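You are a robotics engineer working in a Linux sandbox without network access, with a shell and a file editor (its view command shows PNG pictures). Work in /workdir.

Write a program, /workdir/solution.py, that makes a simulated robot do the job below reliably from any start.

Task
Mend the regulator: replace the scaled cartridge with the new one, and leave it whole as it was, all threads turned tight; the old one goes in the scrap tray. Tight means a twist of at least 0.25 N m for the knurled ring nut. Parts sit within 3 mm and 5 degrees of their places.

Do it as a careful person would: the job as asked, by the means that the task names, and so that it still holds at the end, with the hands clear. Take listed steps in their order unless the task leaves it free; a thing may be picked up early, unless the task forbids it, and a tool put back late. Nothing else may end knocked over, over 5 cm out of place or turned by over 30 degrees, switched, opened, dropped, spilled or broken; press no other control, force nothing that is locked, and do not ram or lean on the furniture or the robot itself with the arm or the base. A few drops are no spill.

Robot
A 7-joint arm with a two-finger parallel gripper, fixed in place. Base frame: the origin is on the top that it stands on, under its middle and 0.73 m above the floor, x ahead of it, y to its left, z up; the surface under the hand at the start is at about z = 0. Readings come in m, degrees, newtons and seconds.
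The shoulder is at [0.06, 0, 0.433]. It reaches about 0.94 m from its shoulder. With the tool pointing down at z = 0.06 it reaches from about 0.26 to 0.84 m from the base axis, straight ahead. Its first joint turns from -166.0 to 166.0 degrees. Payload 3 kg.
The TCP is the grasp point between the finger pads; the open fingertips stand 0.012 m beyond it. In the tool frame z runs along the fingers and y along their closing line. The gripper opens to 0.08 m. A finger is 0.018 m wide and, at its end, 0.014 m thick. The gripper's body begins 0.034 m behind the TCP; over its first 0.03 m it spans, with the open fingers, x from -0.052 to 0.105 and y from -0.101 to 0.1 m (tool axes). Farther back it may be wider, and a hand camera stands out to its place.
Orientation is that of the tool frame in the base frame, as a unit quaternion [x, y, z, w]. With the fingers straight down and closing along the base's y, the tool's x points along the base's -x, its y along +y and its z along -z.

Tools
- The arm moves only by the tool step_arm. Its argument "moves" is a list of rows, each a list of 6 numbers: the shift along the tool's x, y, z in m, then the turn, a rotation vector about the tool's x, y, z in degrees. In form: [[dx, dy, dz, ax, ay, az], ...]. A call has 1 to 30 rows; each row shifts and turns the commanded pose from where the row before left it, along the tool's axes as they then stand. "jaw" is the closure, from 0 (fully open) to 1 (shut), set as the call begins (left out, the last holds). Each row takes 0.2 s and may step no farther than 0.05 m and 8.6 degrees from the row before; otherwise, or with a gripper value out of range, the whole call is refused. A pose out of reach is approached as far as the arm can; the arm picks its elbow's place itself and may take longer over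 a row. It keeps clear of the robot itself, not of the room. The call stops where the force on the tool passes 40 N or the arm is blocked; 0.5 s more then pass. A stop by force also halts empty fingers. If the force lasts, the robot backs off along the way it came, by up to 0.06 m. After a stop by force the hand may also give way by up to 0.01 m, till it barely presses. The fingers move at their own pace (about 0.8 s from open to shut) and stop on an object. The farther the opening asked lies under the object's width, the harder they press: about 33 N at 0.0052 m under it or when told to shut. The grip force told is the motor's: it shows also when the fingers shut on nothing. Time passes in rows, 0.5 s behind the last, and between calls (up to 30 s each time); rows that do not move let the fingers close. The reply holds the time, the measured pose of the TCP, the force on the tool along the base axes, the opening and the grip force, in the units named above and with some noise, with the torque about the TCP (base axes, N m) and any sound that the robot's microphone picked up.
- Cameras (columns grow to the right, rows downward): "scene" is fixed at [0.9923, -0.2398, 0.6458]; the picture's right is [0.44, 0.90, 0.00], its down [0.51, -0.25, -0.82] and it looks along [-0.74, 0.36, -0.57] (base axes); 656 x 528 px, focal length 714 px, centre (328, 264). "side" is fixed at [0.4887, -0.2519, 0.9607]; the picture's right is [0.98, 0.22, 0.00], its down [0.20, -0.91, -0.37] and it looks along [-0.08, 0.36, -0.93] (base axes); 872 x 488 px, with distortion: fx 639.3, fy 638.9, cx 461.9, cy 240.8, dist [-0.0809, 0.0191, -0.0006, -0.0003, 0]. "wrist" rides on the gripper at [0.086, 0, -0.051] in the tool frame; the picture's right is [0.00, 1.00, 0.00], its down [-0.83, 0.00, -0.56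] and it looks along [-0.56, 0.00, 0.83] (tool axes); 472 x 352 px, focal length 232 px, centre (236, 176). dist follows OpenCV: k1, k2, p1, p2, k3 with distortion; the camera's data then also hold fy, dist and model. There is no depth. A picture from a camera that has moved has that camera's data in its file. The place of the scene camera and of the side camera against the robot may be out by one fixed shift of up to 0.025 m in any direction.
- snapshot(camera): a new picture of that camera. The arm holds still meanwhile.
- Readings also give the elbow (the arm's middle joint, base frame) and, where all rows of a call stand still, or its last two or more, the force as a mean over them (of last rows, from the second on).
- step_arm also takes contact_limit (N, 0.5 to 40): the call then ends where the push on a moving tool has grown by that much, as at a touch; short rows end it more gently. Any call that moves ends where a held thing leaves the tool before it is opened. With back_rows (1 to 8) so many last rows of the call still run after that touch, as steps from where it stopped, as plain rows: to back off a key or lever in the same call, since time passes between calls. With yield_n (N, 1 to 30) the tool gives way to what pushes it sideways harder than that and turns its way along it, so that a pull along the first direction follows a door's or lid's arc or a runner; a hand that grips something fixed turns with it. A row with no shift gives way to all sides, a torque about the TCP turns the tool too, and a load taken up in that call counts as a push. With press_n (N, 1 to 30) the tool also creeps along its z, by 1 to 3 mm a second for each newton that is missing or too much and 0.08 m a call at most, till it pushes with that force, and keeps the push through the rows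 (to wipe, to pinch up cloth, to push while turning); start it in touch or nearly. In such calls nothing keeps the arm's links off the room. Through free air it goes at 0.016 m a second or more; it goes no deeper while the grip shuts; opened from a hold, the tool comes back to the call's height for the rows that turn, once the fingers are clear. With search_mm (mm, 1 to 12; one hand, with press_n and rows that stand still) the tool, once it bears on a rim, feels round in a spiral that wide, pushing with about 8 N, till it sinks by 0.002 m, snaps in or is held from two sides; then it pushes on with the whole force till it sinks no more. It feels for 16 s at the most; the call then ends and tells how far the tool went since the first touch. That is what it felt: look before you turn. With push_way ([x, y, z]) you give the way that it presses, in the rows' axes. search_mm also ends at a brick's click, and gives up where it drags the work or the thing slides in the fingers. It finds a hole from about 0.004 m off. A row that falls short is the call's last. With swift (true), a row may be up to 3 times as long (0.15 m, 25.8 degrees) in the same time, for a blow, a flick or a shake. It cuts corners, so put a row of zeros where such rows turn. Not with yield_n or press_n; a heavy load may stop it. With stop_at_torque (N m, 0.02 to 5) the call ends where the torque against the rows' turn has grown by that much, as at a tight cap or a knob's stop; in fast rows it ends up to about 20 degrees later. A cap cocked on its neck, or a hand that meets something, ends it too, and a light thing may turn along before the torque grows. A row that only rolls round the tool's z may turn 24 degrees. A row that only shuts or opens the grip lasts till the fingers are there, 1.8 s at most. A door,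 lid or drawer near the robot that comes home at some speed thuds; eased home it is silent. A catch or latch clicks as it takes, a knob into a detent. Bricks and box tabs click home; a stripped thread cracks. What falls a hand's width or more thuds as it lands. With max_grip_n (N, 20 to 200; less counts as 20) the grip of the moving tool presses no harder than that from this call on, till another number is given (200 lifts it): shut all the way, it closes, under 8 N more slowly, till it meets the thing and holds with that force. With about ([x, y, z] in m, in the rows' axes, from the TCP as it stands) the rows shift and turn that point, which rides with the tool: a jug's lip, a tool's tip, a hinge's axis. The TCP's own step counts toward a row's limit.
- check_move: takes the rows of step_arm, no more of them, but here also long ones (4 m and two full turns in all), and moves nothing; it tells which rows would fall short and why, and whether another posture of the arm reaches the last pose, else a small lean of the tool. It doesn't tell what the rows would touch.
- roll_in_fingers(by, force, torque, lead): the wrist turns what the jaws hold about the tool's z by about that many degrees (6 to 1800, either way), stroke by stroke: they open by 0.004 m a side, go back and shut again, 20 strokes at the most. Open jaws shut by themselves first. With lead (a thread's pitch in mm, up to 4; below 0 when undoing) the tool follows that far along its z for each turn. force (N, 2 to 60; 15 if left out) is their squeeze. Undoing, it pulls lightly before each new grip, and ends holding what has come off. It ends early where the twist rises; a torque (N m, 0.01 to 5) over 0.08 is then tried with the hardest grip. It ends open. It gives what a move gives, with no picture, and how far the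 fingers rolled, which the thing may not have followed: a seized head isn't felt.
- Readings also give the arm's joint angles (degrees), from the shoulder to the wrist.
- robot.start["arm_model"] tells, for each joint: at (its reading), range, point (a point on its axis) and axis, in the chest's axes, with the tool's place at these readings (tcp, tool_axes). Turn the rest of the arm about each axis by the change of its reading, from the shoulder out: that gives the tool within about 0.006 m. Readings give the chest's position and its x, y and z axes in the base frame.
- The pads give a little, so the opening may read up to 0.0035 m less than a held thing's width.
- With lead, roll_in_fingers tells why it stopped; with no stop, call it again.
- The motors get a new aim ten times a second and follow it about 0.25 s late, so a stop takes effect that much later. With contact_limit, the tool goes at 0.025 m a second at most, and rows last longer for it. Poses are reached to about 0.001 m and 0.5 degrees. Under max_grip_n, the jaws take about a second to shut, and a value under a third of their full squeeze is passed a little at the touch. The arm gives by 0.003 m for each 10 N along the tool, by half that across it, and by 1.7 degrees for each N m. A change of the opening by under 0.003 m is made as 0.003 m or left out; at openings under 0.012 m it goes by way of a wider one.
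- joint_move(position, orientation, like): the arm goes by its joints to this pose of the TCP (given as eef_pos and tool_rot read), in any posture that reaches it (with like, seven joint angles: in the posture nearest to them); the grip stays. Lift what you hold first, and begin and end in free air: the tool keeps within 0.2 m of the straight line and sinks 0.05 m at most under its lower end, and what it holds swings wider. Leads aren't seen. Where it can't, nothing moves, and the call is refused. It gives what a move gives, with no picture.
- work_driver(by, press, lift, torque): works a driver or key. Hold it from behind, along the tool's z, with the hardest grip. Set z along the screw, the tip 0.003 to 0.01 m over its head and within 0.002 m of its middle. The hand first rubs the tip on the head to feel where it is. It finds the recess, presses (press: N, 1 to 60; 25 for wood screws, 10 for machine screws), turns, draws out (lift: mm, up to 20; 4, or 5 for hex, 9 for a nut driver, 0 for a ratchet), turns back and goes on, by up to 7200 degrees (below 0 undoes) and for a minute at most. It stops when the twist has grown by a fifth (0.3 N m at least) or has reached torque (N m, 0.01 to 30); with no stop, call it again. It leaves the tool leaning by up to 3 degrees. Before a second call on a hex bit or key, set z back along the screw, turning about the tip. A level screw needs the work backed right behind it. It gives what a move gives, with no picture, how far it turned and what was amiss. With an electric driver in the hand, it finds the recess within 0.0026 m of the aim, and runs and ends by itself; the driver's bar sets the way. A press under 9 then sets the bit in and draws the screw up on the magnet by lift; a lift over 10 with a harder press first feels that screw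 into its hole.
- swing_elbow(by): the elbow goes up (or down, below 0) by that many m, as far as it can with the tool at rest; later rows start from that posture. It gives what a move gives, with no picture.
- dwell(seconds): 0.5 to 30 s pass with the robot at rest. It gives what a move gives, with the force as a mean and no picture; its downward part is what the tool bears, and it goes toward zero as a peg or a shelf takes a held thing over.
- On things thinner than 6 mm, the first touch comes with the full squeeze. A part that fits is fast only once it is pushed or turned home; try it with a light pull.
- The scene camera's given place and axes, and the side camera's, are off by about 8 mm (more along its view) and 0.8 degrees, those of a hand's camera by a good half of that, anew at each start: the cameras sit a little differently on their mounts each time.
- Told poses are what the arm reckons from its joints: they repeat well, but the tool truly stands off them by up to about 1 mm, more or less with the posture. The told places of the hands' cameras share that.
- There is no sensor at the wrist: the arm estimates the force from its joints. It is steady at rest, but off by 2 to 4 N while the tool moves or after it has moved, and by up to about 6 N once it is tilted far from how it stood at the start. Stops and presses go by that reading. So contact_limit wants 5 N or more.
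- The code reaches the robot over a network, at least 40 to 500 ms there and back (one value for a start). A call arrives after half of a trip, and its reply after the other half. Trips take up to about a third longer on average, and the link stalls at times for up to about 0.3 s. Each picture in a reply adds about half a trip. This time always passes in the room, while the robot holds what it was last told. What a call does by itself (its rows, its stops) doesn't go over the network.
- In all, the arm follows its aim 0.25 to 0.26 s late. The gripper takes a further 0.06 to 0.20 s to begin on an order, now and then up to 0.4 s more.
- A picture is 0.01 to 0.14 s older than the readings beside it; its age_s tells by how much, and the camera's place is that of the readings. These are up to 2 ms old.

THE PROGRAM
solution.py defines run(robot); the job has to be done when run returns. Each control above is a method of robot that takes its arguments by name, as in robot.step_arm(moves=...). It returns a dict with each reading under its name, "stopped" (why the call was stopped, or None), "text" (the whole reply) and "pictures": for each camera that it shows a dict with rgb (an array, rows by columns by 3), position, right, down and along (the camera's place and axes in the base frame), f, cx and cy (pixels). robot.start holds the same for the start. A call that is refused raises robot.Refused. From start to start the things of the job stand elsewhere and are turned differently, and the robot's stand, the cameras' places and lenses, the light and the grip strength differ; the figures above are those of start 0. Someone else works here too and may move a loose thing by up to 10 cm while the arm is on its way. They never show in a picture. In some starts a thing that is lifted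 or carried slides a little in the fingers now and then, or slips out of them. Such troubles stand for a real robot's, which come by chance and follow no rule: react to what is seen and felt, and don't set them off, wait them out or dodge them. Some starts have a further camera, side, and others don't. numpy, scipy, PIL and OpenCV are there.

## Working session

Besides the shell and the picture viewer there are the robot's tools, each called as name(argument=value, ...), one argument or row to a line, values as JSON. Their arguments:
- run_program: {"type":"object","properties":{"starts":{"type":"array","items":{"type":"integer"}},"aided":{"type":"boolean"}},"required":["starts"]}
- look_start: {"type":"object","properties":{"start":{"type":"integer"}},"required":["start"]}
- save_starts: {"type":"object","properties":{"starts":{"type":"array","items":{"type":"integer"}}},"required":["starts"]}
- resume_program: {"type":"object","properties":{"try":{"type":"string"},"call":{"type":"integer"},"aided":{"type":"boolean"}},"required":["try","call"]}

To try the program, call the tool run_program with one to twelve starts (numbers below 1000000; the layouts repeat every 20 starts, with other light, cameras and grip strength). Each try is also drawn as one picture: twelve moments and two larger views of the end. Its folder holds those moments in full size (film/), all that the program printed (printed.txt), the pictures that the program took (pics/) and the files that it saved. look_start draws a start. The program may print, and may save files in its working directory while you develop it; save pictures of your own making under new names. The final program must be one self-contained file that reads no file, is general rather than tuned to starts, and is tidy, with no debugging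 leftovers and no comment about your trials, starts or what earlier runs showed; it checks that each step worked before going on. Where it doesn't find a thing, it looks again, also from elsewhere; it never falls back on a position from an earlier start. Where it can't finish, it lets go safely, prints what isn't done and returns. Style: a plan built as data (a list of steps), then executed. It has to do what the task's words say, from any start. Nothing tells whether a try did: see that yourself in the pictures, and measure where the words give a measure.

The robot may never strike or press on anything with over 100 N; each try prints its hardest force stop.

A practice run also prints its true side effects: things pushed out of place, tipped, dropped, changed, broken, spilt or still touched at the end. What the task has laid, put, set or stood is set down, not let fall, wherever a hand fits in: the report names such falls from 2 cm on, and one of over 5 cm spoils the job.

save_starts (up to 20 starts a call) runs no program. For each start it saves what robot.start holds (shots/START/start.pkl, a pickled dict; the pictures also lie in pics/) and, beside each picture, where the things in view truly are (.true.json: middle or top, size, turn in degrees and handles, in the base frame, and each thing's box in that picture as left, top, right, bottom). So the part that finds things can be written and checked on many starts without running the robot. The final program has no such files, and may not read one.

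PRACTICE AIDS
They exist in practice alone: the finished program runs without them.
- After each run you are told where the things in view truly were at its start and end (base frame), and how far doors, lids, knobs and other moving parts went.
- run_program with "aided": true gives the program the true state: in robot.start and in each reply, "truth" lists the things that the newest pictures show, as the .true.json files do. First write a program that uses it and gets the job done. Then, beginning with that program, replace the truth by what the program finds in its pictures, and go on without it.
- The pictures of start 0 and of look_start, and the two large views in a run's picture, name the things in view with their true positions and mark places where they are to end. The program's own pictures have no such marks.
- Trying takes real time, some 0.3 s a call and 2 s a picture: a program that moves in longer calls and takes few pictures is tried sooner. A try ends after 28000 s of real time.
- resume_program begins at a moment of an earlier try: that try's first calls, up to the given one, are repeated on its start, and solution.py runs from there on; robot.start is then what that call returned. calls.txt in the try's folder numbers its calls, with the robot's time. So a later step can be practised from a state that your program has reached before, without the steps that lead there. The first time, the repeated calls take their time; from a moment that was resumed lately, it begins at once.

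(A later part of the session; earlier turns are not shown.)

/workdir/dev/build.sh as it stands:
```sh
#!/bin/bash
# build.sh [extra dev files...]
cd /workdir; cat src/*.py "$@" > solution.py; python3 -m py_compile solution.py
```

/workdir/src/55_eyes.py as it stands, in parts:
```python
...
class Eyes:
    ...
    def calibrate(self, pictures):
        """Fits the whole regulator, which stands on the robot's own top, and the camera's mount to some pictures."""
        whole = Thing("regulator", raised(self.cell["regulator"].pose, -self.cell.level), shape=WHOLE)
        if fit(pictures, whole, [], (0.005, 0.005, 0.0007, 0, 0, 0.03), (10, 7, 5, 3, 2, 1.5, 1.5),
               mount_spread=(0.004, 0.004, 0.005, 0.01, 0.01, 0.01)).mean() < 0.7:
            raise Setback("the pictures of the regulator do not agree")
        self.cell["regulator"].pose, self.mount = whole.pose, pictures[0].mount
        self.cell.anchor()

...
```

```bash
cd /workdir && cp -r src bak/src_067 && sed -i 's/(0.005, 0.005, 0.0007, 0, 0, 0.03)/(0.005, 0.005, 0.0004, 0, 0, 0.03)/' src/55_eyes.py && cat dev/debug.py && dev/build.sh dev/debug.py && awk 'length>120' src/*.py | wc -l
```

```text
import pickle, time, traceback, builtins
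_run = run
_LOG, _TXT, _STEP, _JOB, _LAST = [], [], [None], [None], {}


def note(*w):
    _TXT.append(" ".join(map(str, w)).replace("np.float64", ""))


def print(*w):
    note(*w)
    t = _TXT[-1]
    builtins.print(t[:50] if t.startswith("Not done") else "Done" if t.startswith("Done") else t[:700])


class _Spy:
    def __init__(self, robot):
        self._r = robot
        self.start, self.Refused = robot.start, robot.Refused
        self.n = 0

    def __getattr__(self, name):
        f = getattr(self._r, name)

        def call(**kw):
            r = f(**kw)
            self.n += 1
            e = {k: v for k, v in r.items() if k != "pictures"}
            e.update(n=self.n, call=name, kw=kw, step=_STEP[0], pics=len(r.get("pictures") or ()))
            job = _JOB[0]
            if job is not None:
                e["aim"] = job.arm.aim.copy()
                if name == "snapshot":
                    e["things"] = {k: (t.pose.copy(), t.where, t.known) for k, t in job.cell.things.items()}
                    e["mount"] = job.eyes.mount.copy()
            _LOG.append(e)
            if r.get("stopped") and not any(k in kw for k in ("contact_limit", "stop_at_torque", "search_mm")) and "left" not in r["stopped"]:
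                print("   STOP", self.n, r["stopped"][:70], r["eef_pos"], r["opening"])
            if name == "joint_move" and not r.get("stopped") and np.abs(np.array(r["joint angles"]) - kw["like"]).max() > 15:
                print("   POSTURE", self.n, np.round(r["joint angles"]), np.round(kw["like"]))
            for l in r.get("text", "").split("\n"):
                if "leant" in l or "crack" in l:
                    print("   TEXT", self.n, l[:100])
                elif "heard" in l or "sound" in l:
                    note("   TEXT", self.n, l[:100])
            return r
        return call


def _n():
    return _JOB[0].arm.robot.n


def _traced(cls, name, tell):
    f = getattr(cls, name)

    def g(self, *a, **k):
        t = time.process_time()
        r = f(self, *a, **k)
        tell(self, r, time.process_time() - t, *a)
        return r
    setattr(cls, name, g)


_likeness, _fit = likeness, fit


def likeness(evidence, guess, fits, *a):
    gain, seen, whole = match(evidence, guess)[:, 0]
    r = _likeness(evidence, guess, fits, *a)
    if r >= _LAST.get("best", -1):
        _LAST.update(best=r, stats=np.round([fits.mean(), gain / max(seen, 1e-9), seen / max(whole, 1e-9)], 2))
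    return r


def fit(*a, **k):
    r = _fit(*a, **k)
    _LAST["share"] = r.mean()
    return r


_TRUE = {"old cartridge": "scaled cartridge", "spring": "steel spring", "bonnet": "regulator bonnet", "bare bonnet": "regulator bonnet", "ring nut": "knurled ring nut"}


def _off(thing):
    """(mm, degrees) from the truth, in aided runs"""
    for e in _LOG[::-1][:12]:
        for t in e.get("truth") or ():
            if t["name"] == _TRUE.get(thing.name, thing.name) and "centre" in t and thing.name in PARTS:
                top = max(s.high for s in SHAPES[thing.name] if thing.name != "bonnet" or s.colour == RED) + 0.0008
                a, b = tilt(thing.pose), t["tilt"]
                if PARTS[thing.name].reversible:
                    a, b = min(a, 180 - a), min(b, 180 - b)
                return round(1e3 * float(length(moved(thing.pose, [top / 2 * UP])[0] - t["centre"])), 1), round(abs(a - b))


def _bad(thing):
    off = _off(thing)
    return off and (off[0] > 3.5 or off[1] > 8)


def _st(thing):
    _LAST["best"] = -1
    return thing.name, _LAST.get("stats"), np.round(thing.place * 1e3).astype(int).tolist(), "tilt", round(float(tilt(thing.pose))), *(["BAD" if _bad(thing) else "off", _off(thing)] if _off(thing) else [])


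_setback = Setback.__init__


def _setback_init(self, *a):
    _setback(self, *a)
    print("  ", _n(), _STEP[0][1:] or _STEP[0], a[0][:90])


Setback.__init__ = _setback_init
_traced(Job, "__init__", lambda s, *a: _JOB.__setitem__(0, s))
_traced(Eyes, "search", lambda s, r, t, thing, pics, *a: note("     ", _n(), "search", len(pics), r, *_st(thing), "cpu", round(t)))
_traced(Eyes, "locate", lambda s, r, t, thing, *a: (print if r and _bad(thing) or not r and _off(thing) and not _bad(thing) else note)("     ", _n(), "locate", r, *_st(thing)))
_traced(Eyes, "calibrate", lambda s, r, t, *a: note("     ", _n(), "calibrate", round(_LAST["share"], 2), *_st(s.cell["regulator"]), (inverse(s.bracket) @ s.mount)[:3, 3].round(4)))
_traced(Eyes, "check_hold", lambda s, r, t, thing, *a: (print if r else note)("     ", _n(), "slide", round(r * 1e3, 1), thing.name))
_traced(Scout, "find", lambda s, r, t, thing, *a: (note if _STEP[0] == ("survey",) else print)("   ", _n(), "found", thing.where, *_st(thing)))
_traced(Carrier, "choose_grip", lambda s, r, t, thing, where: note("   ", _n(), "grip", thing.name, np.round(stance(r[0])), round(r[1], 3), "SKEW" * (not across(inverse(r[0]) @ thing.pose)), "->", where, r[2][:3, 3].round(3), "tilt", round(float(tilt(r[2]))), "cpu", round(t, 1)))
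_traced(Carrier, "lower", lambda s, r, t, thing, where, target: note("   ", _n(), "down", thing.name, where, ((s.arm.tool @ thing.pose - target)[:3, 3] * 1e3).round(1), "SEARCH" * any("search_mm" in e["kw"] for e in _LOG[-3:])))
_traced(Job, "twist", lambda s, r, t: note("   ", _n(), "twist", round(r, 2), round(s.nut_turned)) or _LAST.setdefault("twists", []).append(f"{r:.2f}@{s.nut_turned:.0f}"))
_do = Job.do


def _job_do(self, *step):
    _STEP[0] = step
    t = time.process_time()
    try:
        _do(self, *step)
    except Exception as e:
        if not isinstance(e, Trouble):
            print(traceback.format_exc()[-700:])
        raise
    finally:
        note(*step, "call", _n(), "t", round(self.arm.reply["time_s"]), "cpu", round(time.process_time() - t), [round(x) for x in self.arm.reply["joint angles"]])


Job.do = _job_do


def run(robot):
    try:
        _run(_Spy(robot))
    except Exception:
        print(traceback.format_exc()[-700:])
    print("   twists", *_LAST.get("twists", [])[-6:], "searches", sum("search_mm" in e["kw"] for e in _LOG))
    open("log.txt", "w").write("\n".join(_TXT))
    pickle.dump(_LOG, open("log.pkl", "wb"))
0
```

run_program(
  starts=[325,328,331,332,333,334,335,336,337,338,339,245],
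  aided=true,
)

```text
start 325: the program ran to its end; ended at 728 s after 367 calls; force stops 0; side effects: none; picture: runs/068_start325/film.png
truly, at the start (base frame, m): new cartridge middle [0.346, 0.082, 0.039], turned 27.0 degrees; regulator bonnet middle [0.205, 0.25, 0.124], turned -90.0 degrees; knurled ring nut middle [0.205, 0.25, 0.08], turned -90.0 degrees; scrap top [0.265, 0.519, 0.004], turned -65.0 degrees; regulator leaflet middle [0.509, 0.41, 0.133], turned -91.0 degrees
truly, at the end (base frame, m): new cartridge middle [0.205, 0.25, 0.074], turned 71.0 degrees; regulator bonnet middle [0.205, 0.25, 0.124], turned -90.0 degrees; knurled ring nut middle [0.205, 0.25, 0.08], turned -17.0 degrees; scaled cartridge middle [0.265, 0.521, 0.043], turned -90.0 degrees; scrap top [0.265, 0.519, 0.004], turned -65.0 degrees; regulator leaflet middle [0.509, 0.41, 0.133], turned -91.0 degrees
Done
   twists 0.11@-1 0.87@-22 0.76@-43 searches 0

start 328: the program ran to its end; ended at 743 s after 361 calls; force stops 0; side effects: none; picture: runs/068_start328/film.png
truly, at the start (base frame, m): new cartridge middle [0.504, -0.335, 0.039], turned -171.0 degrees; regulator bonnet middle [0.357, -0.209, 0.124], turned -45.0 degrees; knurled ring nut middle [0.357, -0.209, 0.08], turned -45.0 degrees; scrap top [0.257, 0.01, 0.004], turned -37.0 degrees; regulator leaflet middle [0.471, 0.183, 0.133], turned -42.0 degrees; scrap tray middle [0.257, 0.01, 0.015], turned -37.0 degrees
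truly, at the end (base frame, m): new cartridge middle [0.357, -0.208, 0.073], turned 145.0 degrees; regulator bonnet middle [0.358, -0.209, 0.124], turned -45.0 degrees; knurled ring nut middle [0.357, -0.209, 0.08], turned 55.0 degrees; scaled cartridge middle [0.27, -0.001, 0.043], turned -45.0 degrees; scrap top [0.257, 0.01, 0.004], turned -37.0 degrees; regulator leaflet middle [0.471, 0.183, 0.133], turned -42.0 degrees; scrap tray middle [0.257, 0.01, 0.015], turned -37.0 degrees
      207 slide 2.5 slip ring
Done
   twists 0.11@356 0.17@244 0.26@-1 0.97@-22 1.00@-43 searches 0

start 331: the program ran to its end; ended at 681 s after 350 calls; force stops 0; side effects: none; picture: runs/068_start331/film.png
truly, at the start (base frame, m): new cartridge middle [0.631, 0.105, 0.039], turned -50.0 degrees; regulator bonnet middle [0.5, 0.105, 0.124], turned 0.0 degrees; knurled ring nut middle [0.5, 0.105, 0.08], turned 0.0 degrees; scrap top [0.309, 0.212, 0.004], turned -13.0 degrees
truly, at the end (base frame, m): new cartridge middle [0.5, 0.105, 0.074], turned -50.0 degrees; regulator bonnet middle [0.499, 0.105, 0.124], turned 0.0 degrees; knurled ring nut middle [0.5, 0.105, 0.08], turned 102.0 degrees; scaled cartridge middle [0.309, 0.212, 0.043], turned 0.0 degrees; scrap top [0.309, 0.212, 0.004], turned -13.0 degrees
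Done
   twists 0.11@-1 1.01@-22 0.82@-43 searches 0

start 332: the program ran to its end; ended at 810 s after 348 calls; force stops 0; side effects: none; picture: runs/068_start332/film.png
truly, at the start (base frame, m): new cartridge middle [0.148, -0.691, 0.039], turned 108.0 degrees; regulator bonnet middle [0.055, -0.45, 0.124], turned -90.0 degrees; knurled ring nut middle [0.055, -0.45, 0.08], turned -90.0 degrees; scrap top [0.161, -0.182, 0.004], turned -73.0 degrees
truly, at the end (base frame, m): new cartridge middle [0.055, -0.45, 0.073], turned 18.0 degrees; regulator bonnet middle [0.055, -0.451, 0.124], turned -91.0 degrees; knurled ring nut middle [0.055, -0.45, 0.08], turned 11.0 degrees; scaled cartridge middle [0.161, -0.183, 0.043], turned -90.0 degrees; scrap top [0.161, -0.182, 0.004], turned -73.0 degrees
   POSTURE 348 [-100.    3.  -18.  121.    1.   56. -118.] [-118.    3.    0.  121.   -0.   56. -117.]
Done
   twists 0.23@-1 0.62@-22 1.16@-43 searches 0

start 333: the program ran to its end; ended at 1274 s after 481 calls; force stops 0; side effects: none; picture: runs/068_start333/film.png
truly, at the start (base frame, m): new cartridge middle [0.672, 0.013, 0.039], turned 160.0 degrees; regulator bonnet middle [0.5, 0.055, 0.124], turned 0.0 degrees; knurled ring nut middle [0.5, 0.055, 0.08], turned 0.0 degrees; scrap top [0.313, 0.165, 0.004], turned 24.0 degrees
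truly, at the end (base frame, m): new cartridge middle [0.5, 0.055, 0.073], turned 160.0 degrees; regulator bonnet middle [0.501, 0.055, 0.124], turned 0.0 degrees; knurled ring nut middle [0.5, 0.055, 0.08], turned 101.0 degrees; scaled cartridge middle [0.328, 0.173, 0.043], turned -1.0 degrees; scrap top [0.313, 0.165, 0.004], turned 24.0 degrees
      105 slide 1.5 spring button
   107 ('spring button', 'bench') the part slipped out of the fingers
    127 found bench spring button [0.95 2.47 1.  ] [480, 176, 0] tilt 0 off (0.6, 0)
   153 ('spring seat', 'bench') the part slipped out of the fingers
    190 found astray spring seat [0.67 0.59 0.54] [541, 113, 12] tilt 87 BAD (101.3, 87)
   190 ('spring seat', 'bench') the hand cannot get at the spring seat
    203 found regulator spring seat [0.82 0.85 0.77] [500, 55, 82] tilt 0 off (0.3, 0)
   211 ('spring seat', 'bench') the part slipped out of the fingers
    225 found astray spring seat [0.85 1.59 1.  ] [500, 55, 108] tilt 34 off (0.4, 1)
    259 found bench spring seat [0.95 2.03 1.  ] [640, -146, 0] tilt 0 off (0.4, 0)
   274 ('slip ring', 'bench') the part slipped out of the fingers
    293 found bench slip ring [0.89 2.11 1.  ] [600, -67, 0] tilt 0 off (0.7, 0)
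Done
   twists 0.11@-1 0.69@-22 0.92@-43 searches 0

start 334: the program ran to its end; ended at 807 s after 346 calls; force stops 0; side effects: none; picture: runs/068_start334/film.png
truly, at the start (base frame, m): new cartridge middle [0.265, 0.294, 0.039], turned -46.0 degrees; regulator bonnet middle [0.155, 0.4, 0.124], turned -90.0 degrees; knurled ring nut middle [0.155, 0.4, 0.08], turned -90.0 degrees; scrap top [0.158, 0.609, 0.004], turned -108.0 degrees; regulator leaflet middle [0.489, 0.641, 0.133], turned -98.0 degrees; scrap tray middle [0.158, 0.609, 0.015], turned -108.0 degrees
truly, at the end (base frame, m): new cartridge middle [0.155, 0.4, 0.074], turned -137.0 degrees; regulator bonnet middle [0.156, 0.4, 0.124], turned -90.0 degrees; knurled ring nut middle [0.155, 0.4, 0.08], turned 13.0 degrees; scaled cartridge middle [0.158, 0.608, 0.043], turned -90.0 degrees; scrap top [0.158, 0.609, 0.004], turned -108.0 degrees; regulator leaflet middle [0.489, 0.641, 0.133], turned -98.0 degrees; scrap tray middle [0.158, 0.609, 0.015], turned -108.0 degrees
Done
   twists 0.12@-1 0.98@-22 1.02@-43 searches 0

start 335: the program ran to its end; ended at 743 s after 337 calls; force stops 0; side effects: none; picture: runs/068_start335/film.png
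truly, at the start (base frame, m): new cartridge middle [0.53, -0.283, 0.039], turned -13.0 degrees; regulator bonnet middle [0.286, -0.209, 0.124], turned -45.0 degrees; knurled ring nut middle [0.286, -0.209, 0.08], turned -45.0 degrees; scrap top [0.292, -0.011, 0.004], turned -79.0 degrees
truly, at the end (base frame, m): new cartridge middle [0.286, -0.208, 0.074], turned -59.0 degrees; regulator bonnet middle [0.287, -0.208, 0.124], turned -45.0 degrees; knurled ring nut middle [0.286, -0.209, 0.08], turned 57.0 degrees; scaled cartridge middle [0.296, -0.028, 0.043], turned -45.0 degrees; scrap top [0.292, -0.011, 0.004], turned -79.0 degrees
Done
   twists 0.11@-1 0.70@-22 0.75@-43 searches 0

start 336: the program ran to its end; ended at 698 s after 353 calls; force stops 0; side effects: none; picture: runs/068_start336/film.png
truly, at the start (base frame, m): new cartridge middle [0.314, 0.28, 0.039], turned 85.0 degrees; regulator bonnet middle [0.205, 0.25, 0.124], turned -90.0 degrees; knurled ring nut middle [0.205, 0.25, 0.08], turned -90.0 degrees; scrap top [0.226, 0.515, 0.004], turned -108.0 degrees
truly, at the end (base frame, m): new cartridge middle [0.205, 0.25, 0.073], turned -5.0 degrees; regulator bonnet middle [0.205, 0.25, 0.124], turned -91.0 degrees; knurled ring nut middle [0.205, 0.25, 0.08], turned 11.0 degrees; scaled cartridge middle [0.227, 0.516, 0.043], turned -90.0 degrees; scrap top [0.226, 0.515, 0.004], turned -108.0 degrees
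Done
   twists 0.20@-1 0.59@-22 0.68@-43 searches 0

start 337: the program ran to its end; ended at 731 s after 360 calls; force stops 0; side effects: none; picture: runs/068_start337/film.png
truly, at the start (base frame, m): new cartridge middle [0.324, 0.063, 0.039], turned 117.0 degrees; regulator bonnet middle [0.205, 0.25, 0.124], turned -90.0 degrees; knurled ring nut middle [0.205, 0.25, 0.08], turned -90.0 degrees; scrap top [0.215, 0.478, 0.004], turned -109.0 degrees; scrap tray middle [0.215, 0.478, 0.015], turned -109.0 degrees; regulator leaflet middle [0.506, 0.463, 0.133], turned -90.0 degrees
truly, at the end (base frame, m): new cartridge middle [0.205, 0.25, 0.074], turned 117.0 degrees; regulator bonnet middle [0.205, 0.25, 0.124], turned -90.0 degrees; knurled ring nut middle [0.205, 0.25, 0.08], turned -16.0 degrees; scaled cartridge middle [0.216, 0.48, 0.043], turned -90.0 degrees; scrap top [0.215, 0.478, 0.004], turned -109.0 degrees; scrap tray middle [0.215, 0.478, 0.015], turned -109.0 degrees; regulator leaflet middle [0.506, 0.463, 0.133], turned -90.0 degrees
Done
   twists 0.10@-1 0.82@-22 0.59@-43 searches 0

start 338: the program ran to its end; ended at 66 s after 74 calls; force stops 0; side effects: none; picture: runs/068_start338/film.png
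truly, at the start (base frame, m): new cartridge middle [0.178, 0.663, 0.039], turned -140.0 degrees; regulator bonnet middle [0.208, 0.499, 0.124], turned 45.0 degrees; knurled ring nut middle [0.208, 0.499, 0.08], turned 45.0 degrees; scrap top [-0.008, 0.493, 0.004], turned 28.0 degrees; regulator leaflet middle [-0.262, 0.507, 0.133], turned 45.0 degrees
truly, at the end (base frame, m): new cartridge middle [0.178, 0.663, 0.039], turned -140.0 degrees; regulator bonnet middle [0.208, 0.499, 0.124], turned 45.0 degrees; knurled ring nut middle [0.208, 0.499, 0.08], turned 45.0 degrees; scrap top [-0.008, 0.493, 0.004], turned 28.0 degrees
   3 ('find_regulator',) the hand did not get through: it found no way there; nothing moved
   6 ('find_regulator',) the hand did not get through: it found no way there; nothing moved
   9 ('find_regulator',) the hand did not get through: it found no way there; nothing moved
   12 ('find_regulator',) the hand did not get through: it found no way there; nothing moved
   15 ('find_regulator',) the hand did not get through: it found no way there; nothing moved
   18 ('find_regulator',) the hand did not get through: it found no way there; nothing moved
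   21 ('find_regulator',) the hand did not get through: it found no way there; nothing moved
   24 ('find_regulator',) the hand did not get through: it found no way there; nothing moved
   27 ('find_regulator',) the hand did not get through: it found no way there; nothing moved
   30 ('find_regulator',) the hand did not get through: it found no way there; nothing moved
   33 ('find_regulator',) the hand did not get through: it found no way there; nothing moved
   36 ('find_regulator',) the hand did not get through: it found no way there; nothing moved
Stopped: the hand did not get through: it found no way there; nothing moved.
Not done: find_regulator; survey; unscrew; move bo
   twists searches 0

start 339: the program ran to its end; ended at 791 s after 366 calls; force stops 0; side effects: none; picture: runs/068_start339/film.png
truly, at the start (base frame, m): new cartridge middle [0.294, 0.419, 0.039], turned 100.0 degrees; regulator bonnet middle [0.155, 0.4, 0.124], turned -90.0 degrees; knurled ring nut middle [0.155, 0.4, 0.08], turned -90.0 degrees; scrap top [0.271, 0.654, 0.004], turned -115.0 degrees; regulator leaflet middle [0.511, 0.606, 0.133], turned -94.0 degrees; scrap tray middle [0.271, 0.654, 0.015], turned -115.0 degrees
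truly, at the end (base frame, m): new cartridge middle [0.155, 0.4, 0.073], turned 10.0 degrees; regulator bonnet middle [0.155, 0.401, 0.124], turned -90.0 degrees; knurled ring nut middle [0.155, 0.4, 0.08], turned 12.0 degrees; scaled cartridge middle [0.271, 0.655, 0.043], turned -90.0 degrees; scrap top [0.271, 0.654, 0.004], turned -115.0 degrees; regulator leaflet middle [0.511, 0.606, 0.133], turned -94.0 degrees; scrap tray middle [0.271, 0.654, 0.015], turned -115.0 degrees
      106 slide 2.5 spring button
   108 ('spring button', 'bench') the part slipped out of the fingers
    128 found bench spring button [0.95 2.58 1.  ] [275, 299, 0] tilt 0 off (0.9, 0)
      155 slide 4.0 spring seat
Done
   twists 0.36@-1 0.95@-22 0.77@-43 searches 0

start 245: the program ran to its end; ended at 858 s after 437 calls; force stops 0; side effects: none; picture: runs/068_start245/film.png
truly, at the start (base frame, m): new cartridge middle [0.346, 0.082, 0.039], turned 27.0 degrees; regulator bonnet middle [0.205, 0.25, 0.124], turned -90.0 degrees; knurled ring nut middle [0.205, 0.25, 0.08], turned -90.0 degrees; scrap top [0.265, 0.519, 0.004], turned -65.0 degrees; scrap tray middle [0.265, 0.519, 0.015], turned -65.0 degrees; regulator leaflet middle [0.509, 0.41, 0.133], turned -91.0 degrees
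truly, at the end (base frame, m): new cartridge middle [0.205, 0.25, 0.074], turned 71.0 degrees; regulator bonnet middle [0.205, 0.25, 0.124], turned -90.0 degrees; knurled ring nut middle [0.205, 0.25, 0.08], turned -16.0 degrees; scaled cartridge middle [0.264, 0.521, 0.043], turned -90.0 degrees; scrap top [0.265, 0.519, 0.004], turned -65.0 degrees; scrap tray middle [0.265, 0.519, 0.015], turned -65.0 degrees; regulator leaflet middle [0.509, 0.41, 0.133], turned -91.0 degrees
   131 ('spring', 'bench') the part slipped out of the fingers
    146 found regulator spring [0.72 1.41 1.  ] [205, 250, 95] tilt 0 off (0.8, 0)
   157 ('spring', 'bench') the part slipped out of the fingers
    176 found astray spring [0.65 2.2  1.  ] [165, 401, 12] tilt 88 off (1.9, 2)
    210 found bench spring [0.85 2.3  1.  ] [41, 414, 1] tilt 0 off (1.1, 0)
Done
   twists 0.21@-1 0.69@-22 0.68@-43 searches 0
```

```bash
cd /workdir && cat src/30_arm.py && head -20 runs/068_start338/calls.txt | cut -c1-330; cat dev/log.py
```

```text
# ---------------------------------------------------------------- the arm

FULL_OPENING = 0.08
STILL = [0.0] * 6
TOUCH = 8  # newtons


class Kinematics:
    """The arm's chain, solved for many poses at once."""

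    def __init__(self, start):
        model, chest = start["arm_model"], np.array(start["chest position"])
        self.home = np.array(model["at"])
        self.low, self.high = np.array(model["range"]).T
        self.points = np.array(model["point"]) + chest
        self.axes = unit(np.array(model["axis"], float))
        self.tool = pose(np.array(model["tcp"]) + chest,
                         Rotation.from_matrix(np.array(model["tool_axes"]).T).as_matrix())
        self.pivot = self.points[1] * (1, 1, 0)

    def forward(self, joints):
        """Tool poses, and each joint's point and axis, for rows of joint angles."""
        T = np.tile(np.eye(4), (len(joints), 1, 1))
        points, axes = [], []
        for point, axis, angles in zip(self.points, self.axes, np.radians(joints - self.home).T):
            points.append(T[:, :3, :3] @ point + T[:, :3, 3])
            axes.append(T[:, :3, :3] @ axis)
            R = Rotation.from_rotvec(np.outer(angles, axis)).as_matrix()
            T = T @ pose(point - R @ point, R)
        return T @ self.tool, np.stack(points, 1), np.stack(axes, 1)

    def solve(self, tools):
        """Joint angles for tool poses with the elbow straight up, and the degrees left to the nearest limit."""
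        joints, free = np.tile([0.0, 25, 0, 125, 0, 40, 0], (len(tools), 1)), [0, 1, 3, 4, 5, 6]
        middle = (self.low[6] + self.high[6]) / 2
        joints[:, 0] = bearing(tools[:, :3, 3] - 0.21 * tools[:, :3, 2] - self.pivot)
        joints[:, 6] = middle + wrapped(bearing(tools[:, :3, 3] - self.pivot) - stance(tools)[0] - middle)
        for _ in range(20):
            T, points, axes = self.forward(joints)
            turn = Rotation.from_matrix(tools[:, :3, :3] @ T[:, :3, :3].transpose(0, 2, 1))
            error = np.hstack([tools[:, :3, 3] - T[:, :3, 3], 0.3 * turn.as_rotvec()])
            J = np.concatenate([np.cross(axes, T[:, None, :3, 3] - points), 0.3 * axes], 2)[:, free]
            step = np.linalg.solve(J @ J.transpose(0, 2, 1) + 2e-4 * np.eye(6), J @ error[..., None])[..., 0]
            joints[:, free] += np.degrees(step * 0.3 / np.maximum(np.abs(step).max(1, keepdims=True), 0.3))
        # A straight elbow is singular; so is a straight wrist, unless it bends in the arm's plane.
        margin = np.min([np.minimum(joints - self.low, self.high - joints).min(1), joints[:, 3] - 35,
                         20 + np.maximum(joints[:, 5], 0) - np.abs(joints[:, 4]) / 2], 0)
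        return joints, np.where(np.abs(error).max(1) < 0.002, margin, -90.0)


def line(start, goal, stride):
    """Poses along the straight line from one pose to another."""
    shift = goal[:3, 3] - start[:3, 3]
    twist = Rotation.from_matrix(start[:3, :3].T @ goal[:3, :3]).as_rotvec()
    count = int(max(length(shift) / stride, np.degrees(length(twist)) / 7.5)) + 1
    return [pose(shift * s) @ start @ nudge(np.r_[0, 0, 0, twist * s]) for s in np.arange(1, count + 1) / count]


class Arm:
    """Turns poses in the base frame into the robot's calls."""

    def __init__(self, robot):
        self.robot, self.kinematics = robot, Kinematics(robot.start)
        self.load = None  # the width of what the fingers carry
        self.note(robot.start)
        self.aim = self.tool

    def note(self, reply):
        """Takes over the readings of a reply. Tells why its call stopped short, or None."""
        self.reply, self.opening, self.joints = reply, reply["opening"], np.array(reply["joint angles"])
        self.tool = pose(reply["eef_pos"], Rotation.from_quat(reply["tool_rot"]).as_matrix())
        stop = reply.get("stopped") or ("out of reach" if "out of reach" in reply.get("text", "") else None)
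        if stop and "row's line" not in stop:
            self.aim = self.tool
        if self.load and ("left the tool" in (stop or "") or self.opening < self.load - 0.004):
            self.load = None
            raise Setback("the part slipped out of the fingers")
        return stop

    def row(self, goal):
        step = inverse(self.aim) @ goal
        shift = step[:3, 3].round(4)
        turn = np.degrees(Rotation.from_matrix(step[:3, :3]).as_rotvec()).round(1)
        self.aim = self.aim @ nudge(np.r_[shift, np.radians(turn)])
        return [float(x) for x in (*shift, *turn)]

    def follow(self, poses, **options):
        """Goes through the poses. Tells why it stopped short, or None."""
        for first in range(0, len(poses), 30):
            start = self.aim
            stop = self.note(self.robot.step_arm(moves=[self.row(T) for T in poses[first:first + 30]], **options))
            if stop:
                way = unit(self.aim[:3, 3] - start[:3, 3])
                self.aim = pose(way * (way @ (self.tool[:3, 3] - self.aim[:3, 3]))) @ self.aim
                return stop
        return None

    def move(self, goal, stride=0.03, **options):
        return self.follow(line(self.aim, goal, stride), **options)

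    def cross(self, goal, joints, halvings=2):
        """Turns the joints evenly to the angles that put the tool at a pose. Tells why it stopped short, or None."""
        try:
            reply = self.robot.joint_move(position=goal[:3, 3].tolist(), like=joints.tolist(),
                                          orientation=Rotation.from_matrix(goal[:3, :3]).as_quat().tolist())
        except self.robot.Refused as refusal:
            if not halvings:
                return str(refusal)
            middle = (self.joints + joints) / 2
            return (self.cross(self.kinematics.forward(middle[None])[0][0], middle, halvings - 1)
                    or self.cross(goal, joints, halvings - 1))
        self.aim = goal
        return self.note(reply)

    def feel(self, goal, force=TOUCH, slack=0.002):
        """Creeps toward a pose, slowest at the end, and tells whether the hand met something.

        The force is only estimated, so a stop farther than slack from the goal has to come twice at one place."""
        for _ in range(5):
            before, brisk = self.tool[:3, 3], line(self.aim, goal, 0.005)[:-2]
            stop = self.follow(brisk + line(brisk[-1] if brisk else self.aim, goal, 0.0026), contact_limit=force)
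            if not stop:
                return False
            left, progress = length(np.array([goal[:3, 3], before]) - self.tool[:3, 3])
            if left < slack or progress < 0.0015 or "as much as was asked" not in stop:
                break
        return True

    def set_jaws(self, opening, **options):
        self.load = None
        self.note(self.robot.step_arm(moves=[STILL], jaw=float(np.clip(1 - opening / FULL_OPENING, 0, 1)), **options))
        return self.opening


1 0.2 s snapshot
2 2.1 s step_arm
3 5.9 s joint_move
4 7.7 s step_arm
5 10.6 s step_arm
6 10.9 s snapshot
7 13.4 s step_arm
8 15.6 s step_arm
9 16.0 s snapshot
10 18.5 s step_arm
11 20.7 s step_arm
12 21.1 s snapshot
13 23.5 s step_arm
14 25.8 s step_arm
15 26.1 s snapshot
16 28.6 s step_arm
17 30.9 s step_arm
18 31.2 s snapshot
19 33.6 s step_arm
20 35.9 s step_arm
import sys,pickle,glob,numpy as np; np.set_printoptions(suppress=True)
sys.path.insert(0,'/workdir')
for f in sorted(glob.glob('/workdir/src/[01]*.py')): exec(open(f).read())
L=pickle.load(open(glob.glob(f'/workdir/runs/{sys.argv[1]}')[0]+'/log.pkl','rb'))
a,b=int(sys.argv[2]),int(sys.argv[3])
for e in L:
    if not a<=e['n']<=b: continue
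    if 'eef_pos' not in e:
        print(e['n'],'snap',[(t['name'].split()[-1],t['centre'],t['yaw'],t['tilt']) for t in e.get('truth',[]) if 'centre' in t and any(k in t['name'] for k in sys.argv[4:])]); continue
    T=pose(e['eef_pos'],Rotation.from_quat(e['tool_rot']).as_matrix()); kw={k:(len(v) if k=='moves' else v) for k,v in e['kw'].items()}
    print(e['n'],*[f'{k[:4]}={v if not isinstance(v,float) else round(v,2)}' for k,v in kw.items() if k!='push_way'],e['eef_pos'],np.round(stance(T),1),'err',((T-e['aim'])[:3,3]*1e3).round(1),'F',e['force'],'M',e['moment'][2],e['opening'],(e['stopped'] or '')[:50],*[l[:80] for l in e['text'].split('\n') if 'sound' in l or 'heard' in l])
```

```bash
cd /workdir && cat src/60_hand.py src/64_job.py src/70_plan.py
```

```text
# ---------------------------------------------------------------- getting about and looking

HEADINGS = np.arange(-180, 180, 15.0)


class Scout:
    """Moves the hand through free air and finds things."""

    def __init__(self, robot):
        self.arm = Arm(robot)
        self.cell = Cell(self.arm.kinematics)
        self.eyes = Eyes(robot, self.arm, self.cell)
        self.trusted = []  # things that have been searched for within the present step
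        self.shunned = []  # tool poses that have led to a setback within the present step

    def route(self, goal, opening):
        return self.cell.route(self.arm.aim, self.arm.joints, goal, max(opening, self.arm.opening))

    def travel(self, goal, opening=0.0):
        """Takes the hand to a pose, and then sets the fingers to an opening if one is given."""
        way, stop = self.route(goal, opening), "there is no clear way"
        if way:
            up, down, joints = way
            stop = (up[2, 3] > self.arm.aim[2, 3] + MM and self.arm.move(up) or self.arm.cross(down, joints)
                    or down[2, 3] > goal[2, 3] + MM and self.arm.move(goal))
        if stop:
            self.shunned.append(goal)
            raise Setback(f"the hand did not get through: {stop}")
        if opening and abs(opening - self.arm.opening) > 0.003:
            self.arm.set_jaws(opening)

    def rise(self):
        """Goes straight up till the hand, with its load, is clear of everything."""
        heights = np.arange(0.02, 0.26, 0.01)
        room = self.cell.room(raised(self.arm.aim, heights), self.arm.opening)
        self.arm.feel(raised(self.arm.aim, heights[np.argmax(np.minimum(room, ROOMY))]), 2 * TOUCH)

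    def failures(self, tools):
        """For each tool pose, how many of the shunned ones are like it."""
        apart = np.abs(tools[:, None] - np.reshape(self.shunned, (-1, 4, 4)))
        return ((length(apart[..., :3, 3]) < 0.07) & (apart[..., :3, :3].max((2, 3)) < 0.1)).sum(1)

    def merit(self, tools, room):
        """Roomy poses are best, then those that are easy on the wrist and near at hand."""
        joints = self.cell.kinematics.solve(tools)[0]
        effort = np.abs(joints[:, 6] - self.arm.joints[6]) + 2 * np.abs(joints[:, 4])
        return np.minimum(room, ROOMY) - effort * 0.02 * MM

    def view(self, point, distance, headings=HEADINGS, leans=(0, 15, 30)):
        """A list of one picture of a point, from at least so far off and past what stands round it; or of none."""
        opening, ranks = 0.0 if self.arm.load else FULL_OPENING, np.tile(np.arange(len(leans)), len(headings))
        for far in distance + np.arange(0, 0.21, 0.04):
            tools = pointing(*grid(headings, leans).T)
            cameras = tools @ self.eyes.mount
            tools = pose(point - far * cameras[:, :3, 2] - cameras[:, :3, 3]) @ tools
            sight = point - np.arange(0.03, 0.15, 0.01)[:, None] * cameras[:, None, :3, 2]
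            hidden = self.cell.distance(sight, self.cell.besides()).min(1) < 2 * MM
            room = self.cell.room(tools, FULL_OPENING) * (self.failures(tools) == 0)
            merit = np.where(room > 2 * CLEAR, self.merit(tools, room) - 0.02 * hidden - 0.004 * ranks, -np.inf)
            if np.isfinite(merit.max()) and self.route(tools[merit.argmax()], opening):
                self.travel(tools[merit.argmax()], opening)
                return [self.look()]
        return []

    def views(self, point, distance, sides, leans=(0, 15, 30)):
        """Pictures of a point from some sides, given in degrees from that of the arm."""
        return [picture for side in sides
                for picture in self.view(point, distance, bearing(point) + side + np.arange(-30, 31, 15), leans)]

    def close_ups(self, thing):
        return self.views(thing.middle, 0.16, (-110, 0, 110), (0, -15, 15))

    def look(self):
        """A picture from where the hand is, and a check that the loose things in it have not been moved."""
        picture = self.eyes.picture()
        self.eyes.review(picture, self.trusted)
        return picture

    def find_regulator(self):
        """Looks down from well above, turning the camera this way and that, till the regulator shows."""
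        lookout = turned("z", bearing(self.arm.tool[:3, 3])) @ pose((0.4, 0, 0.45))
        whole, pictures = replace(self.cell["regulator"], shape=WHOLE), [self.eyes.picture()]
        for heading in (0, 50, -50, 100, -100, 180):
            self.travel(lookout @ pointing(heading, 15 * (abs(heading) < 90)), FULL_OPENING)
            pictures.append(self.eyes.picture())
            if self.eyes.search(whole, pictures[-2:]):
                self.cell["regulator"].pose = whole.pose
                self.cell.anchor()
                return True
        raise Missing("the regulator is nowhere to be seen")

    def survey(self):
        """Learns how the camera sits on the hand, and finds all that stands round the regulator."""
        middle, leaflet = raised(self.cell["regulator"].pose, 0.05)[:3, 3], self.cell["leaflet"]
        pictures = self.views(middle, 0.42, (0,))
        try:
            self.find(leaflet, pictures)
            leaflet.known = False  # its drawings are much alike, so it gets a second look from in front
            pictures += self.view(leaflet.middle, 0.42, bearing(leaflet.middle - middle) + np.arange(-45, 46, 15))
            self.find(leaflet, pictures)
        except Missing:
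            leaflet.where = "nowhere"
        pictures += self.views(middle, 0.22, (90, 180, -90), (0, 15, -15, 30))
        pictures += self.views(middle, 0.24, (-45, 45), (45, 60))
        self.eyes.calibrate(pictures)
        if leaflet.known:
            self.eyes.search(leaflet, pictures, leaflet.middle)
        for thing in self.cell.lost():
            self.find(thing, pictures)
        return True

    def find(self, thing, pictures=()):
        """Looks for a lost thing: in the pictures at hand, round where it was, all over the bench, in the regulator."""
        lookouts = moved(self.cell["regulator"].pose, [(0, 0, 0), (0.2, 0.1, 0), (-0.2, 0.1, 0), (-0.2, -0.15, 0),
                                                       (0.2, -0.15, 0), (0, 0.25, 0)])
        self.trusted.append(thing)
        for point in [None] * bool(pictures) + [thing.middle] * bool(thing.place.any()) + list(lookouts):
            if point is not None:
                pictures = self.views(point, 0.3, (-60, 60))
            if not self.eyes.search(thing, pictures):
                continue
            if thing.name in PARTS:
                if not self.eyes.search(thing, self.close_ups(thing) + pictures, thing.middle):
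                    continue
                if thing.name == "bonnet" and thing.shape is SHAPES["bare bonnet"]:
                    self.cell.exchange(["bonnet"], HALVES)
                    return
                self.classify(thing)
            thing.known = True
            return
        if thing.name in PARTS and thing.name not in HALVES:
            thing.pose, thing.where = self.cell.seat(thing.name), "regulator"
            thing.shape = shape_at(thing.name, "regulator")
            thing.known = sum(self.eyes.locate(thing, picture, 0) for picture in self.close_ups(thing)) >= 2
        if not thing.known:
            raise Missing(f"the {thing.name} is nowhere to be seen")

    def classify(self, thing):
        """Says where a part that has just been found is, and squares its pose if it stands properly."""
        if thing.part.reversible and tilt(thing.pose) > 90:
            thing.pose = thing.pose @ pose(2 * thing.core) @ turned("x", 180)
        upright, height, tray = tilt(thing.pose) < 5, thing.place[2] - self.cell.level, self.cell["tray"]
        inside = tray.known and (np.abs(moved(inverse(tray.pose), [thing.middle])[0]) < (0.062, 0.052, 0.05)).all()
        if upright and thing.name not in HALVES and length(thing.place - self.cell.seat(thing.name)[:3, 3]) < 0.0025:
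            thing.where, height = "regulator", thing.part.seat
        elif inside:
            thing.where = "tray" if thing.where == "tray" else "astray"
        elif upright and abs(height) < 0.0025:
            thing.where, height = "bench", 0
        else:
            thing.where = "astray"
        if thing.where in ("regulator", "bench"):
            thing.pose = pose((*thing.middle[:2], self.cell.level + height)) @ turned("z", bearing(thing.pose[:3, 0]))
            thing.shape = shape_at(thing.name, thing.where)


# ---------------------------------------------------------------- the job

TRIES = 12
NUT_GRIP_HEIGHT, NUT_GRIP_LEAN, NUT_GRIP_SHORT = 0.089, 60, 0.0045
NUT_WIDTH, NUT_RELEASE, PITCH, THREAD = 0.0545, 0.072, 0.002, 3 * 360
TIGHT, TOO_TIGHT = 0.4, 0.8  # N m; the first is well over the 0.25 that is asked
NUT_SQUEEZE = 33             # newtons; with this the fingers slip before the thread suffers


class Job(Carrier):
    """The steps that the plan is made of. Each tells whether it is done, and is called again if it is not."""

    def __init__(self, robot):
        super().__init__(robot)
        self.home = self.arm.tool
        self.setbacks = 0       # within the present step
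        self.stack_seen = True  # whether the parts in the regulator have been seen since the last setback
        self.nut_turned = 0.0   # degrees from tight
        self.heading = 0.0      # of the hand round the nut

    def do(self, action, *arguments):
        """Works at a step till it is done, finding lost things and recovering from setbacks."""
        self.trusted, self.shunned, self.setbacks = [], [], 0
        for _ in range(3 * TRIES):
            try:
                if action not in ("find_regulator", "survey") and self.cell.lost():
                    self.rise()
                    self.find(self.cell.lost()[0])
                elif getattr(self, action)(*arguments):
                    return
            except Setback:
                self.setbacks += 1
                if self.setbacks == TRIES:
                    raise
                self.recover()
        raise Trouble("the parts do not stay where they are put")

    def recover(self):
        """Takes the hand up into free air. A part that has slipped out of it counts as lost."""
        self.stack_seen = False
        with suppress(Setback):
            if not self.arm.load:
                self.arm.set_jaws(min(self.arm.opening + 0.02, FULL_OPENING))
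            self.rise()
        for thing in self.cell.at("hand") if not self.arm.load else ():
            thing.pose, thing.where, thing.known = self.arm.tool @ thing.pose, "astray", False
            thing.pose[2, 3] = self.cell.level

    def give_up(self):
        """Sets down what the hand holds and takes the hand clear."""
        with suppress(Trouble):
            for thing in self.cell.at("hand") if self.arm.load else ():
                self.carry(thing, "bench")
        if self.arm.load:
            self.arm.feel(raised(self.arm.aim, -self.arm.aim[2, 3]))
            self.arm.load = None
        self.recover()

    def withdraw(self):
        self.travel(self.home, FULL_OPENING)
        return True

    # ---- the parts

    def move(self, name, where):
        """One carry toward having a part at a place."""
        carry, held = self.next_carry(self.cell[name], where), self.cell.at("hand")
        if held and held[0].name == "old cartridge":
            self.carry(held[0], "tray")
        elif held:
            # Once in three it is tried again at once; else it is set down, to be taken in a fresh grip.
            self.carry(*(carry if carry and carry[0] is held[0] and self.setbacks % 3 == 1 else (held[0], "bench")))
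        elif where == "regulator" and not self.stack_seen and not self.cell.at("astray"):
            self.check_stack()
        elif carry:
            self.carry(*carry)
        else:
            return True
        return False

    def next_carry(self, thing, where):
        """Which part has to go where next, so that a thing gets to a place; None if it is there."""
        stack, astray = self.cell.stack()[1:], self.cell.at("astray")
        if astray:
            top = max(astray, key=lambda other: other.middle[2])
            return top, "tray" if top.name == "old cartridge" else "bench"
        if self.cell["bonnet"].where == "nowhere":
            return self.cell["ring nut"], "bare bonnet"
        if where != "regulator":
            return None if thing.where == where else (stack[-1], "bench") if thing in stack[:-1] else (thing, where)
        wanted = [self.cell[name] for name in STACK[:STACK.index(thing.name) + 1]]
        if stack != wanted[:len(stack)]:
            return stack[-1], "bench"
        return None if stack == wanted else (wanted[len(stack)], "regulator")

    def carry(self, thing, where):
        try:
            target = self.retarget(thing, where) if thing.where == "hand" else self.take(thing, where)
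        except Stuck:
            if thing.name != "bonnet" or thing.where != "regulator":
                raise
            self.recover()
            self.nut_turned -= 270
            self.unscrew(ease=True)
            return
        except Cramped:
            self.make_room(thing)
            return
        if target is not None:
            self.put(thing, where, target)
            if where == "bare bonnet":
                self.cell.exchange(HALVES, ["bonnet"])
        elif where != "bench":
            self.carry(thing, "bench")
        else:
            raise Trouble(f"there is no room to set the {thing.name} down")

    def make_room(self, thing):
        """Moves the nearest part that stands on the bench farther from a thing, or else the thing into the open."""
        neighbours = [other for other in self.cell.at("bench") if other.name in PARTS and other is not thing
                      and length(other.place - thing.place) < 0.15]
        if neighbours and not self.cell.overhung(thing):
            self.blocked += list(thing.place + 0.1 * CIRCLE)
            other = min(neighbours, key=lambda other: length(other.place - thing.place))
            self.put(other, "bench", self.take(other, "bench"))
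        elif thing.where == "regulator":
            raise Cramped(f"there is no room to take the {thing.name} out")
        else:
            self.drag(thing)

    def check_stack(self):
        """Makes sure of the topmost part in the regulator, and so of those under it."""
        for top in self.cell.stack()[1:][-1:]:
            for picture in self.view(top.middle, 0.16, leans=(0, -15, 15)):
                self.eyes.align(picture)
                top.known = self.eyes.locate(top, picture, 0) or top in self.trusted
        self.stack_seen = not self.cell.lost()

    def confirm(self, name, where):
        """Looks whether a part is still at its place, and brings it back if it is not."""
        thing = self.cell[name]
        if thing.where != where or thing in self.trusted:
            return self.move(name, where)
        thing.known = any(self.eyes.locate(thing, picture) for picture in self.view(thing.middle, 0.18))
        return thing.known

    # ---- the ring nut

    def nut_grip(self, heading, turn=0.0):
        """The tool's pose at the nut, from the side, after the nut has turned by so much more."""
        height = NUT_GRIP_HEIGHT + np.clip(self.nut_turned + turn, 0, THREAD) / 360 * PITCH
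        side = turned("z", heading) @ pose((NUT_GRIP_SHORT, 0, 0)) @ pointing(0, NUT_GRIP_LEAN)
        return raised(pose(self.cell["regulator"].place), height) @ side

    def nut_window(self):
        """The two headings between which the hand can swing round the nut."""
        headings = np.arange(0, 360, 5.0)
        grips = self.nut_grip(headings)
        room = np.min([self.cell.room(grips @ pose((0, 0, -back)), FULL_OPENING, self.cell.stack())
                       for back in (0, 0.05)], 0) * (self.failures(grips) == 0)
        joints = self.cell.kinematics.solve(grips)[0]
        room[np.abs(joints - np.roll(joints, 1, 0)).max(1) > 15] = 0
        for needed, steps in ((2 * CLEAR, 24), (2 * CLEAR, 18), (CLEAR, 18), (CLEAR, 12), (CLEAR, 6)):
            windows = (np.arange(len(headings))[:, None] + np.arange(steps + 1)) % len(headings)
            twist = np.where(room[windows].min(1) >= needed, np.abs(joints[windows, 4]).max(1), np.inf)
            if np.isfinite(twist.min()):
                return headings[twist.argmin()], headings[twist.argmin()] + 5 * steps
        raise Trouble("there is no room to swing the hand round the ring nut")

    def reach_nut(self, heading):
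        self.heading, grip = heading, self.nut_grip(heading)
        self.travel(grip @ pose((0, 0, -0.05)), FULL_OPENING)
        self.look()
        if self.cell.lost():
            raise Setback("something has been moved")
        if self.arm.feel(grip, 10):
            self.shunned.append(grip)
            raise Setback("something is in the way at the ring nut")

    def leave_nut(self):
        self.arm.set_jaws(FULL_OPENING)
        self.arm.move(self.arm.aim @ pose((0, 0, -0.05)), 0.02)

    def swing(self, end, step=7.5, **options):
        """Swings the hand round the nut, which goes along if it is gripped. Tells whether the twist stopped it."""
        start, gripped = self.heading, self.arm.opening < NUT_WIDTH + 0.005
        headings = np.linspace(start, end, int(abs(end - start) / step) + 2)[1:]
        stop = self.arm.follow(list(self.nut_grip(headings, (headings - start) * gripped)), **options)
        self.heading = end + wrapped(stance(self.arm.tool)[0] - end) if stop else end
        self.nut_turned += (self.heading - start) * gripped
        if stop and "torque" not in stop:
            self.shunned.append(self.arm.tool)
            raise Setback(f"the hand did not get round the ring nut: {stop}")
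        return bool(stop)

    def regrip(self, heading, **options):
        """Lets go of the nut and grips it afresh at a heading."""
        if self.arm.opening < NUT_RELEASE - 0.005:
            self.arm.set_jaws(NUT_RELEASE)
        if heading != self.heading:
            self.swing(heading)
        if abs(self.arm.set_jaws(0, **options) - NUT_WIDTH) > 0.003:
            raise Setback("the fingers did not close on the ring nut")

    def unscrew(self, ease=False):
        """Turns the ring nut off its thread. Lifting the bonnet will show whether it is free.

        A nut that is caught on the end of its thread is eased by turning it in a little first."""
        first, last = self.nut_window()
        self.reach_nut(last if ease else first)
        if ease:
            self.regrip(last)
            self.swing(max(first, last - 60), 6, stop_at_torque=TOO_TIGHT)
        while self.nut_turned < THREAD + 45:
            self.regrip(first)
            self.swing(last)
        self.nut_turned = THREAD
        self.cell["bonnet"].shape = shape_at("bonnet", "regulator")
        self.leave_nut()
        return True

    def twist(self):
        """Turns the gripped nut a little farther on and lets go. Gives the greatest twist that it withstood.

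        The arm's own friction falsifies the readings, so they are taken against that of the open hand."""
        moments = []
        for _ in range(3):
            self.swing(self.heading - 7, 2.5)
            moments.append(self.arm.reply["moment"][2])
        self.arm.set_jaws(NUT_RELEASE)
        return max(moments) - self.arm.reply["moment"][2]

    def tighten(self):
        """Turns the ring nut home, and on till it withstands a firm twist in two grips in a row."""
        if not self.move("bonnet", "regulator"):
            return False
        first, last = self.nut_window()
        self.reach_nut(last)
        firm, resists = 0, False
        while firm < 2:
            if self.nut_turned < -THREAD:
                raise Trouble("the ring nut does not get tight")
            self.regrip(last, max_grip_n=NUT_SQUEEZE)
            if firm or resists or self.nut_turned < 40:
                firm, resists = (firm + 1) * (self.twist() > TIGHT), False
            else:
                resists = self.swing(max(first, last - self.nut_turned + 20), 6, stop_at_torque=TOO_TIGHT)
        self.leave_nut()
        if self.nut_turned > 120:
            self.unscrew()
            self.carry(self.cell["bonnet"], "bench")
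            raise Setback("the ring nut jams before it is home")
        self.cell["bonnet"].shape = SHAPES["bonnet"]
        return True


# ---------------------------------------------------------------- the plan

PLAN = [
    ("find_regulator",),
    ("survey",),
    ("unscrew",),
    ("move", "bonnet", "bench"),
    ("move", "spring button", "bench"),
    ("move", "spring", "bench"),
    ("move", "spring seat", "bench"),
    ("move", "slip ring", "bench"),
    ("move", "old cartridge", "tray"),
    ("move", "new cartridge", "regulator"),
    ("move", "slip ring", "regulator"),
    ("move", "spring seat", "regulator"),
    ("move", "spring", "regulator"),
    ("move", "spring button", "regulator"),
    ("move", "bonnet", "regulator"),
    ("tighten",),
    ("confirm", "old cartridge", "tray"),
    ("withdraw",),
]


def run(robot):
    job = Job(robot)
    for number, step in enumerate(PLAN):
        try:
            job.do(*step)
        except Exception as trouble:  # whatever it is, the hand has to let go safely
            print(f"Stopped: {trouble}.")
            print("Not done:", "; ".join(" ".join(step) for step in PLAN[number:]))
            with suppress(Exception):
                job.give_up()
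            return
    print("Done: the new cartridge is fitted, the ring nut is tight and the old cartridge is in the scrap tray.")
```

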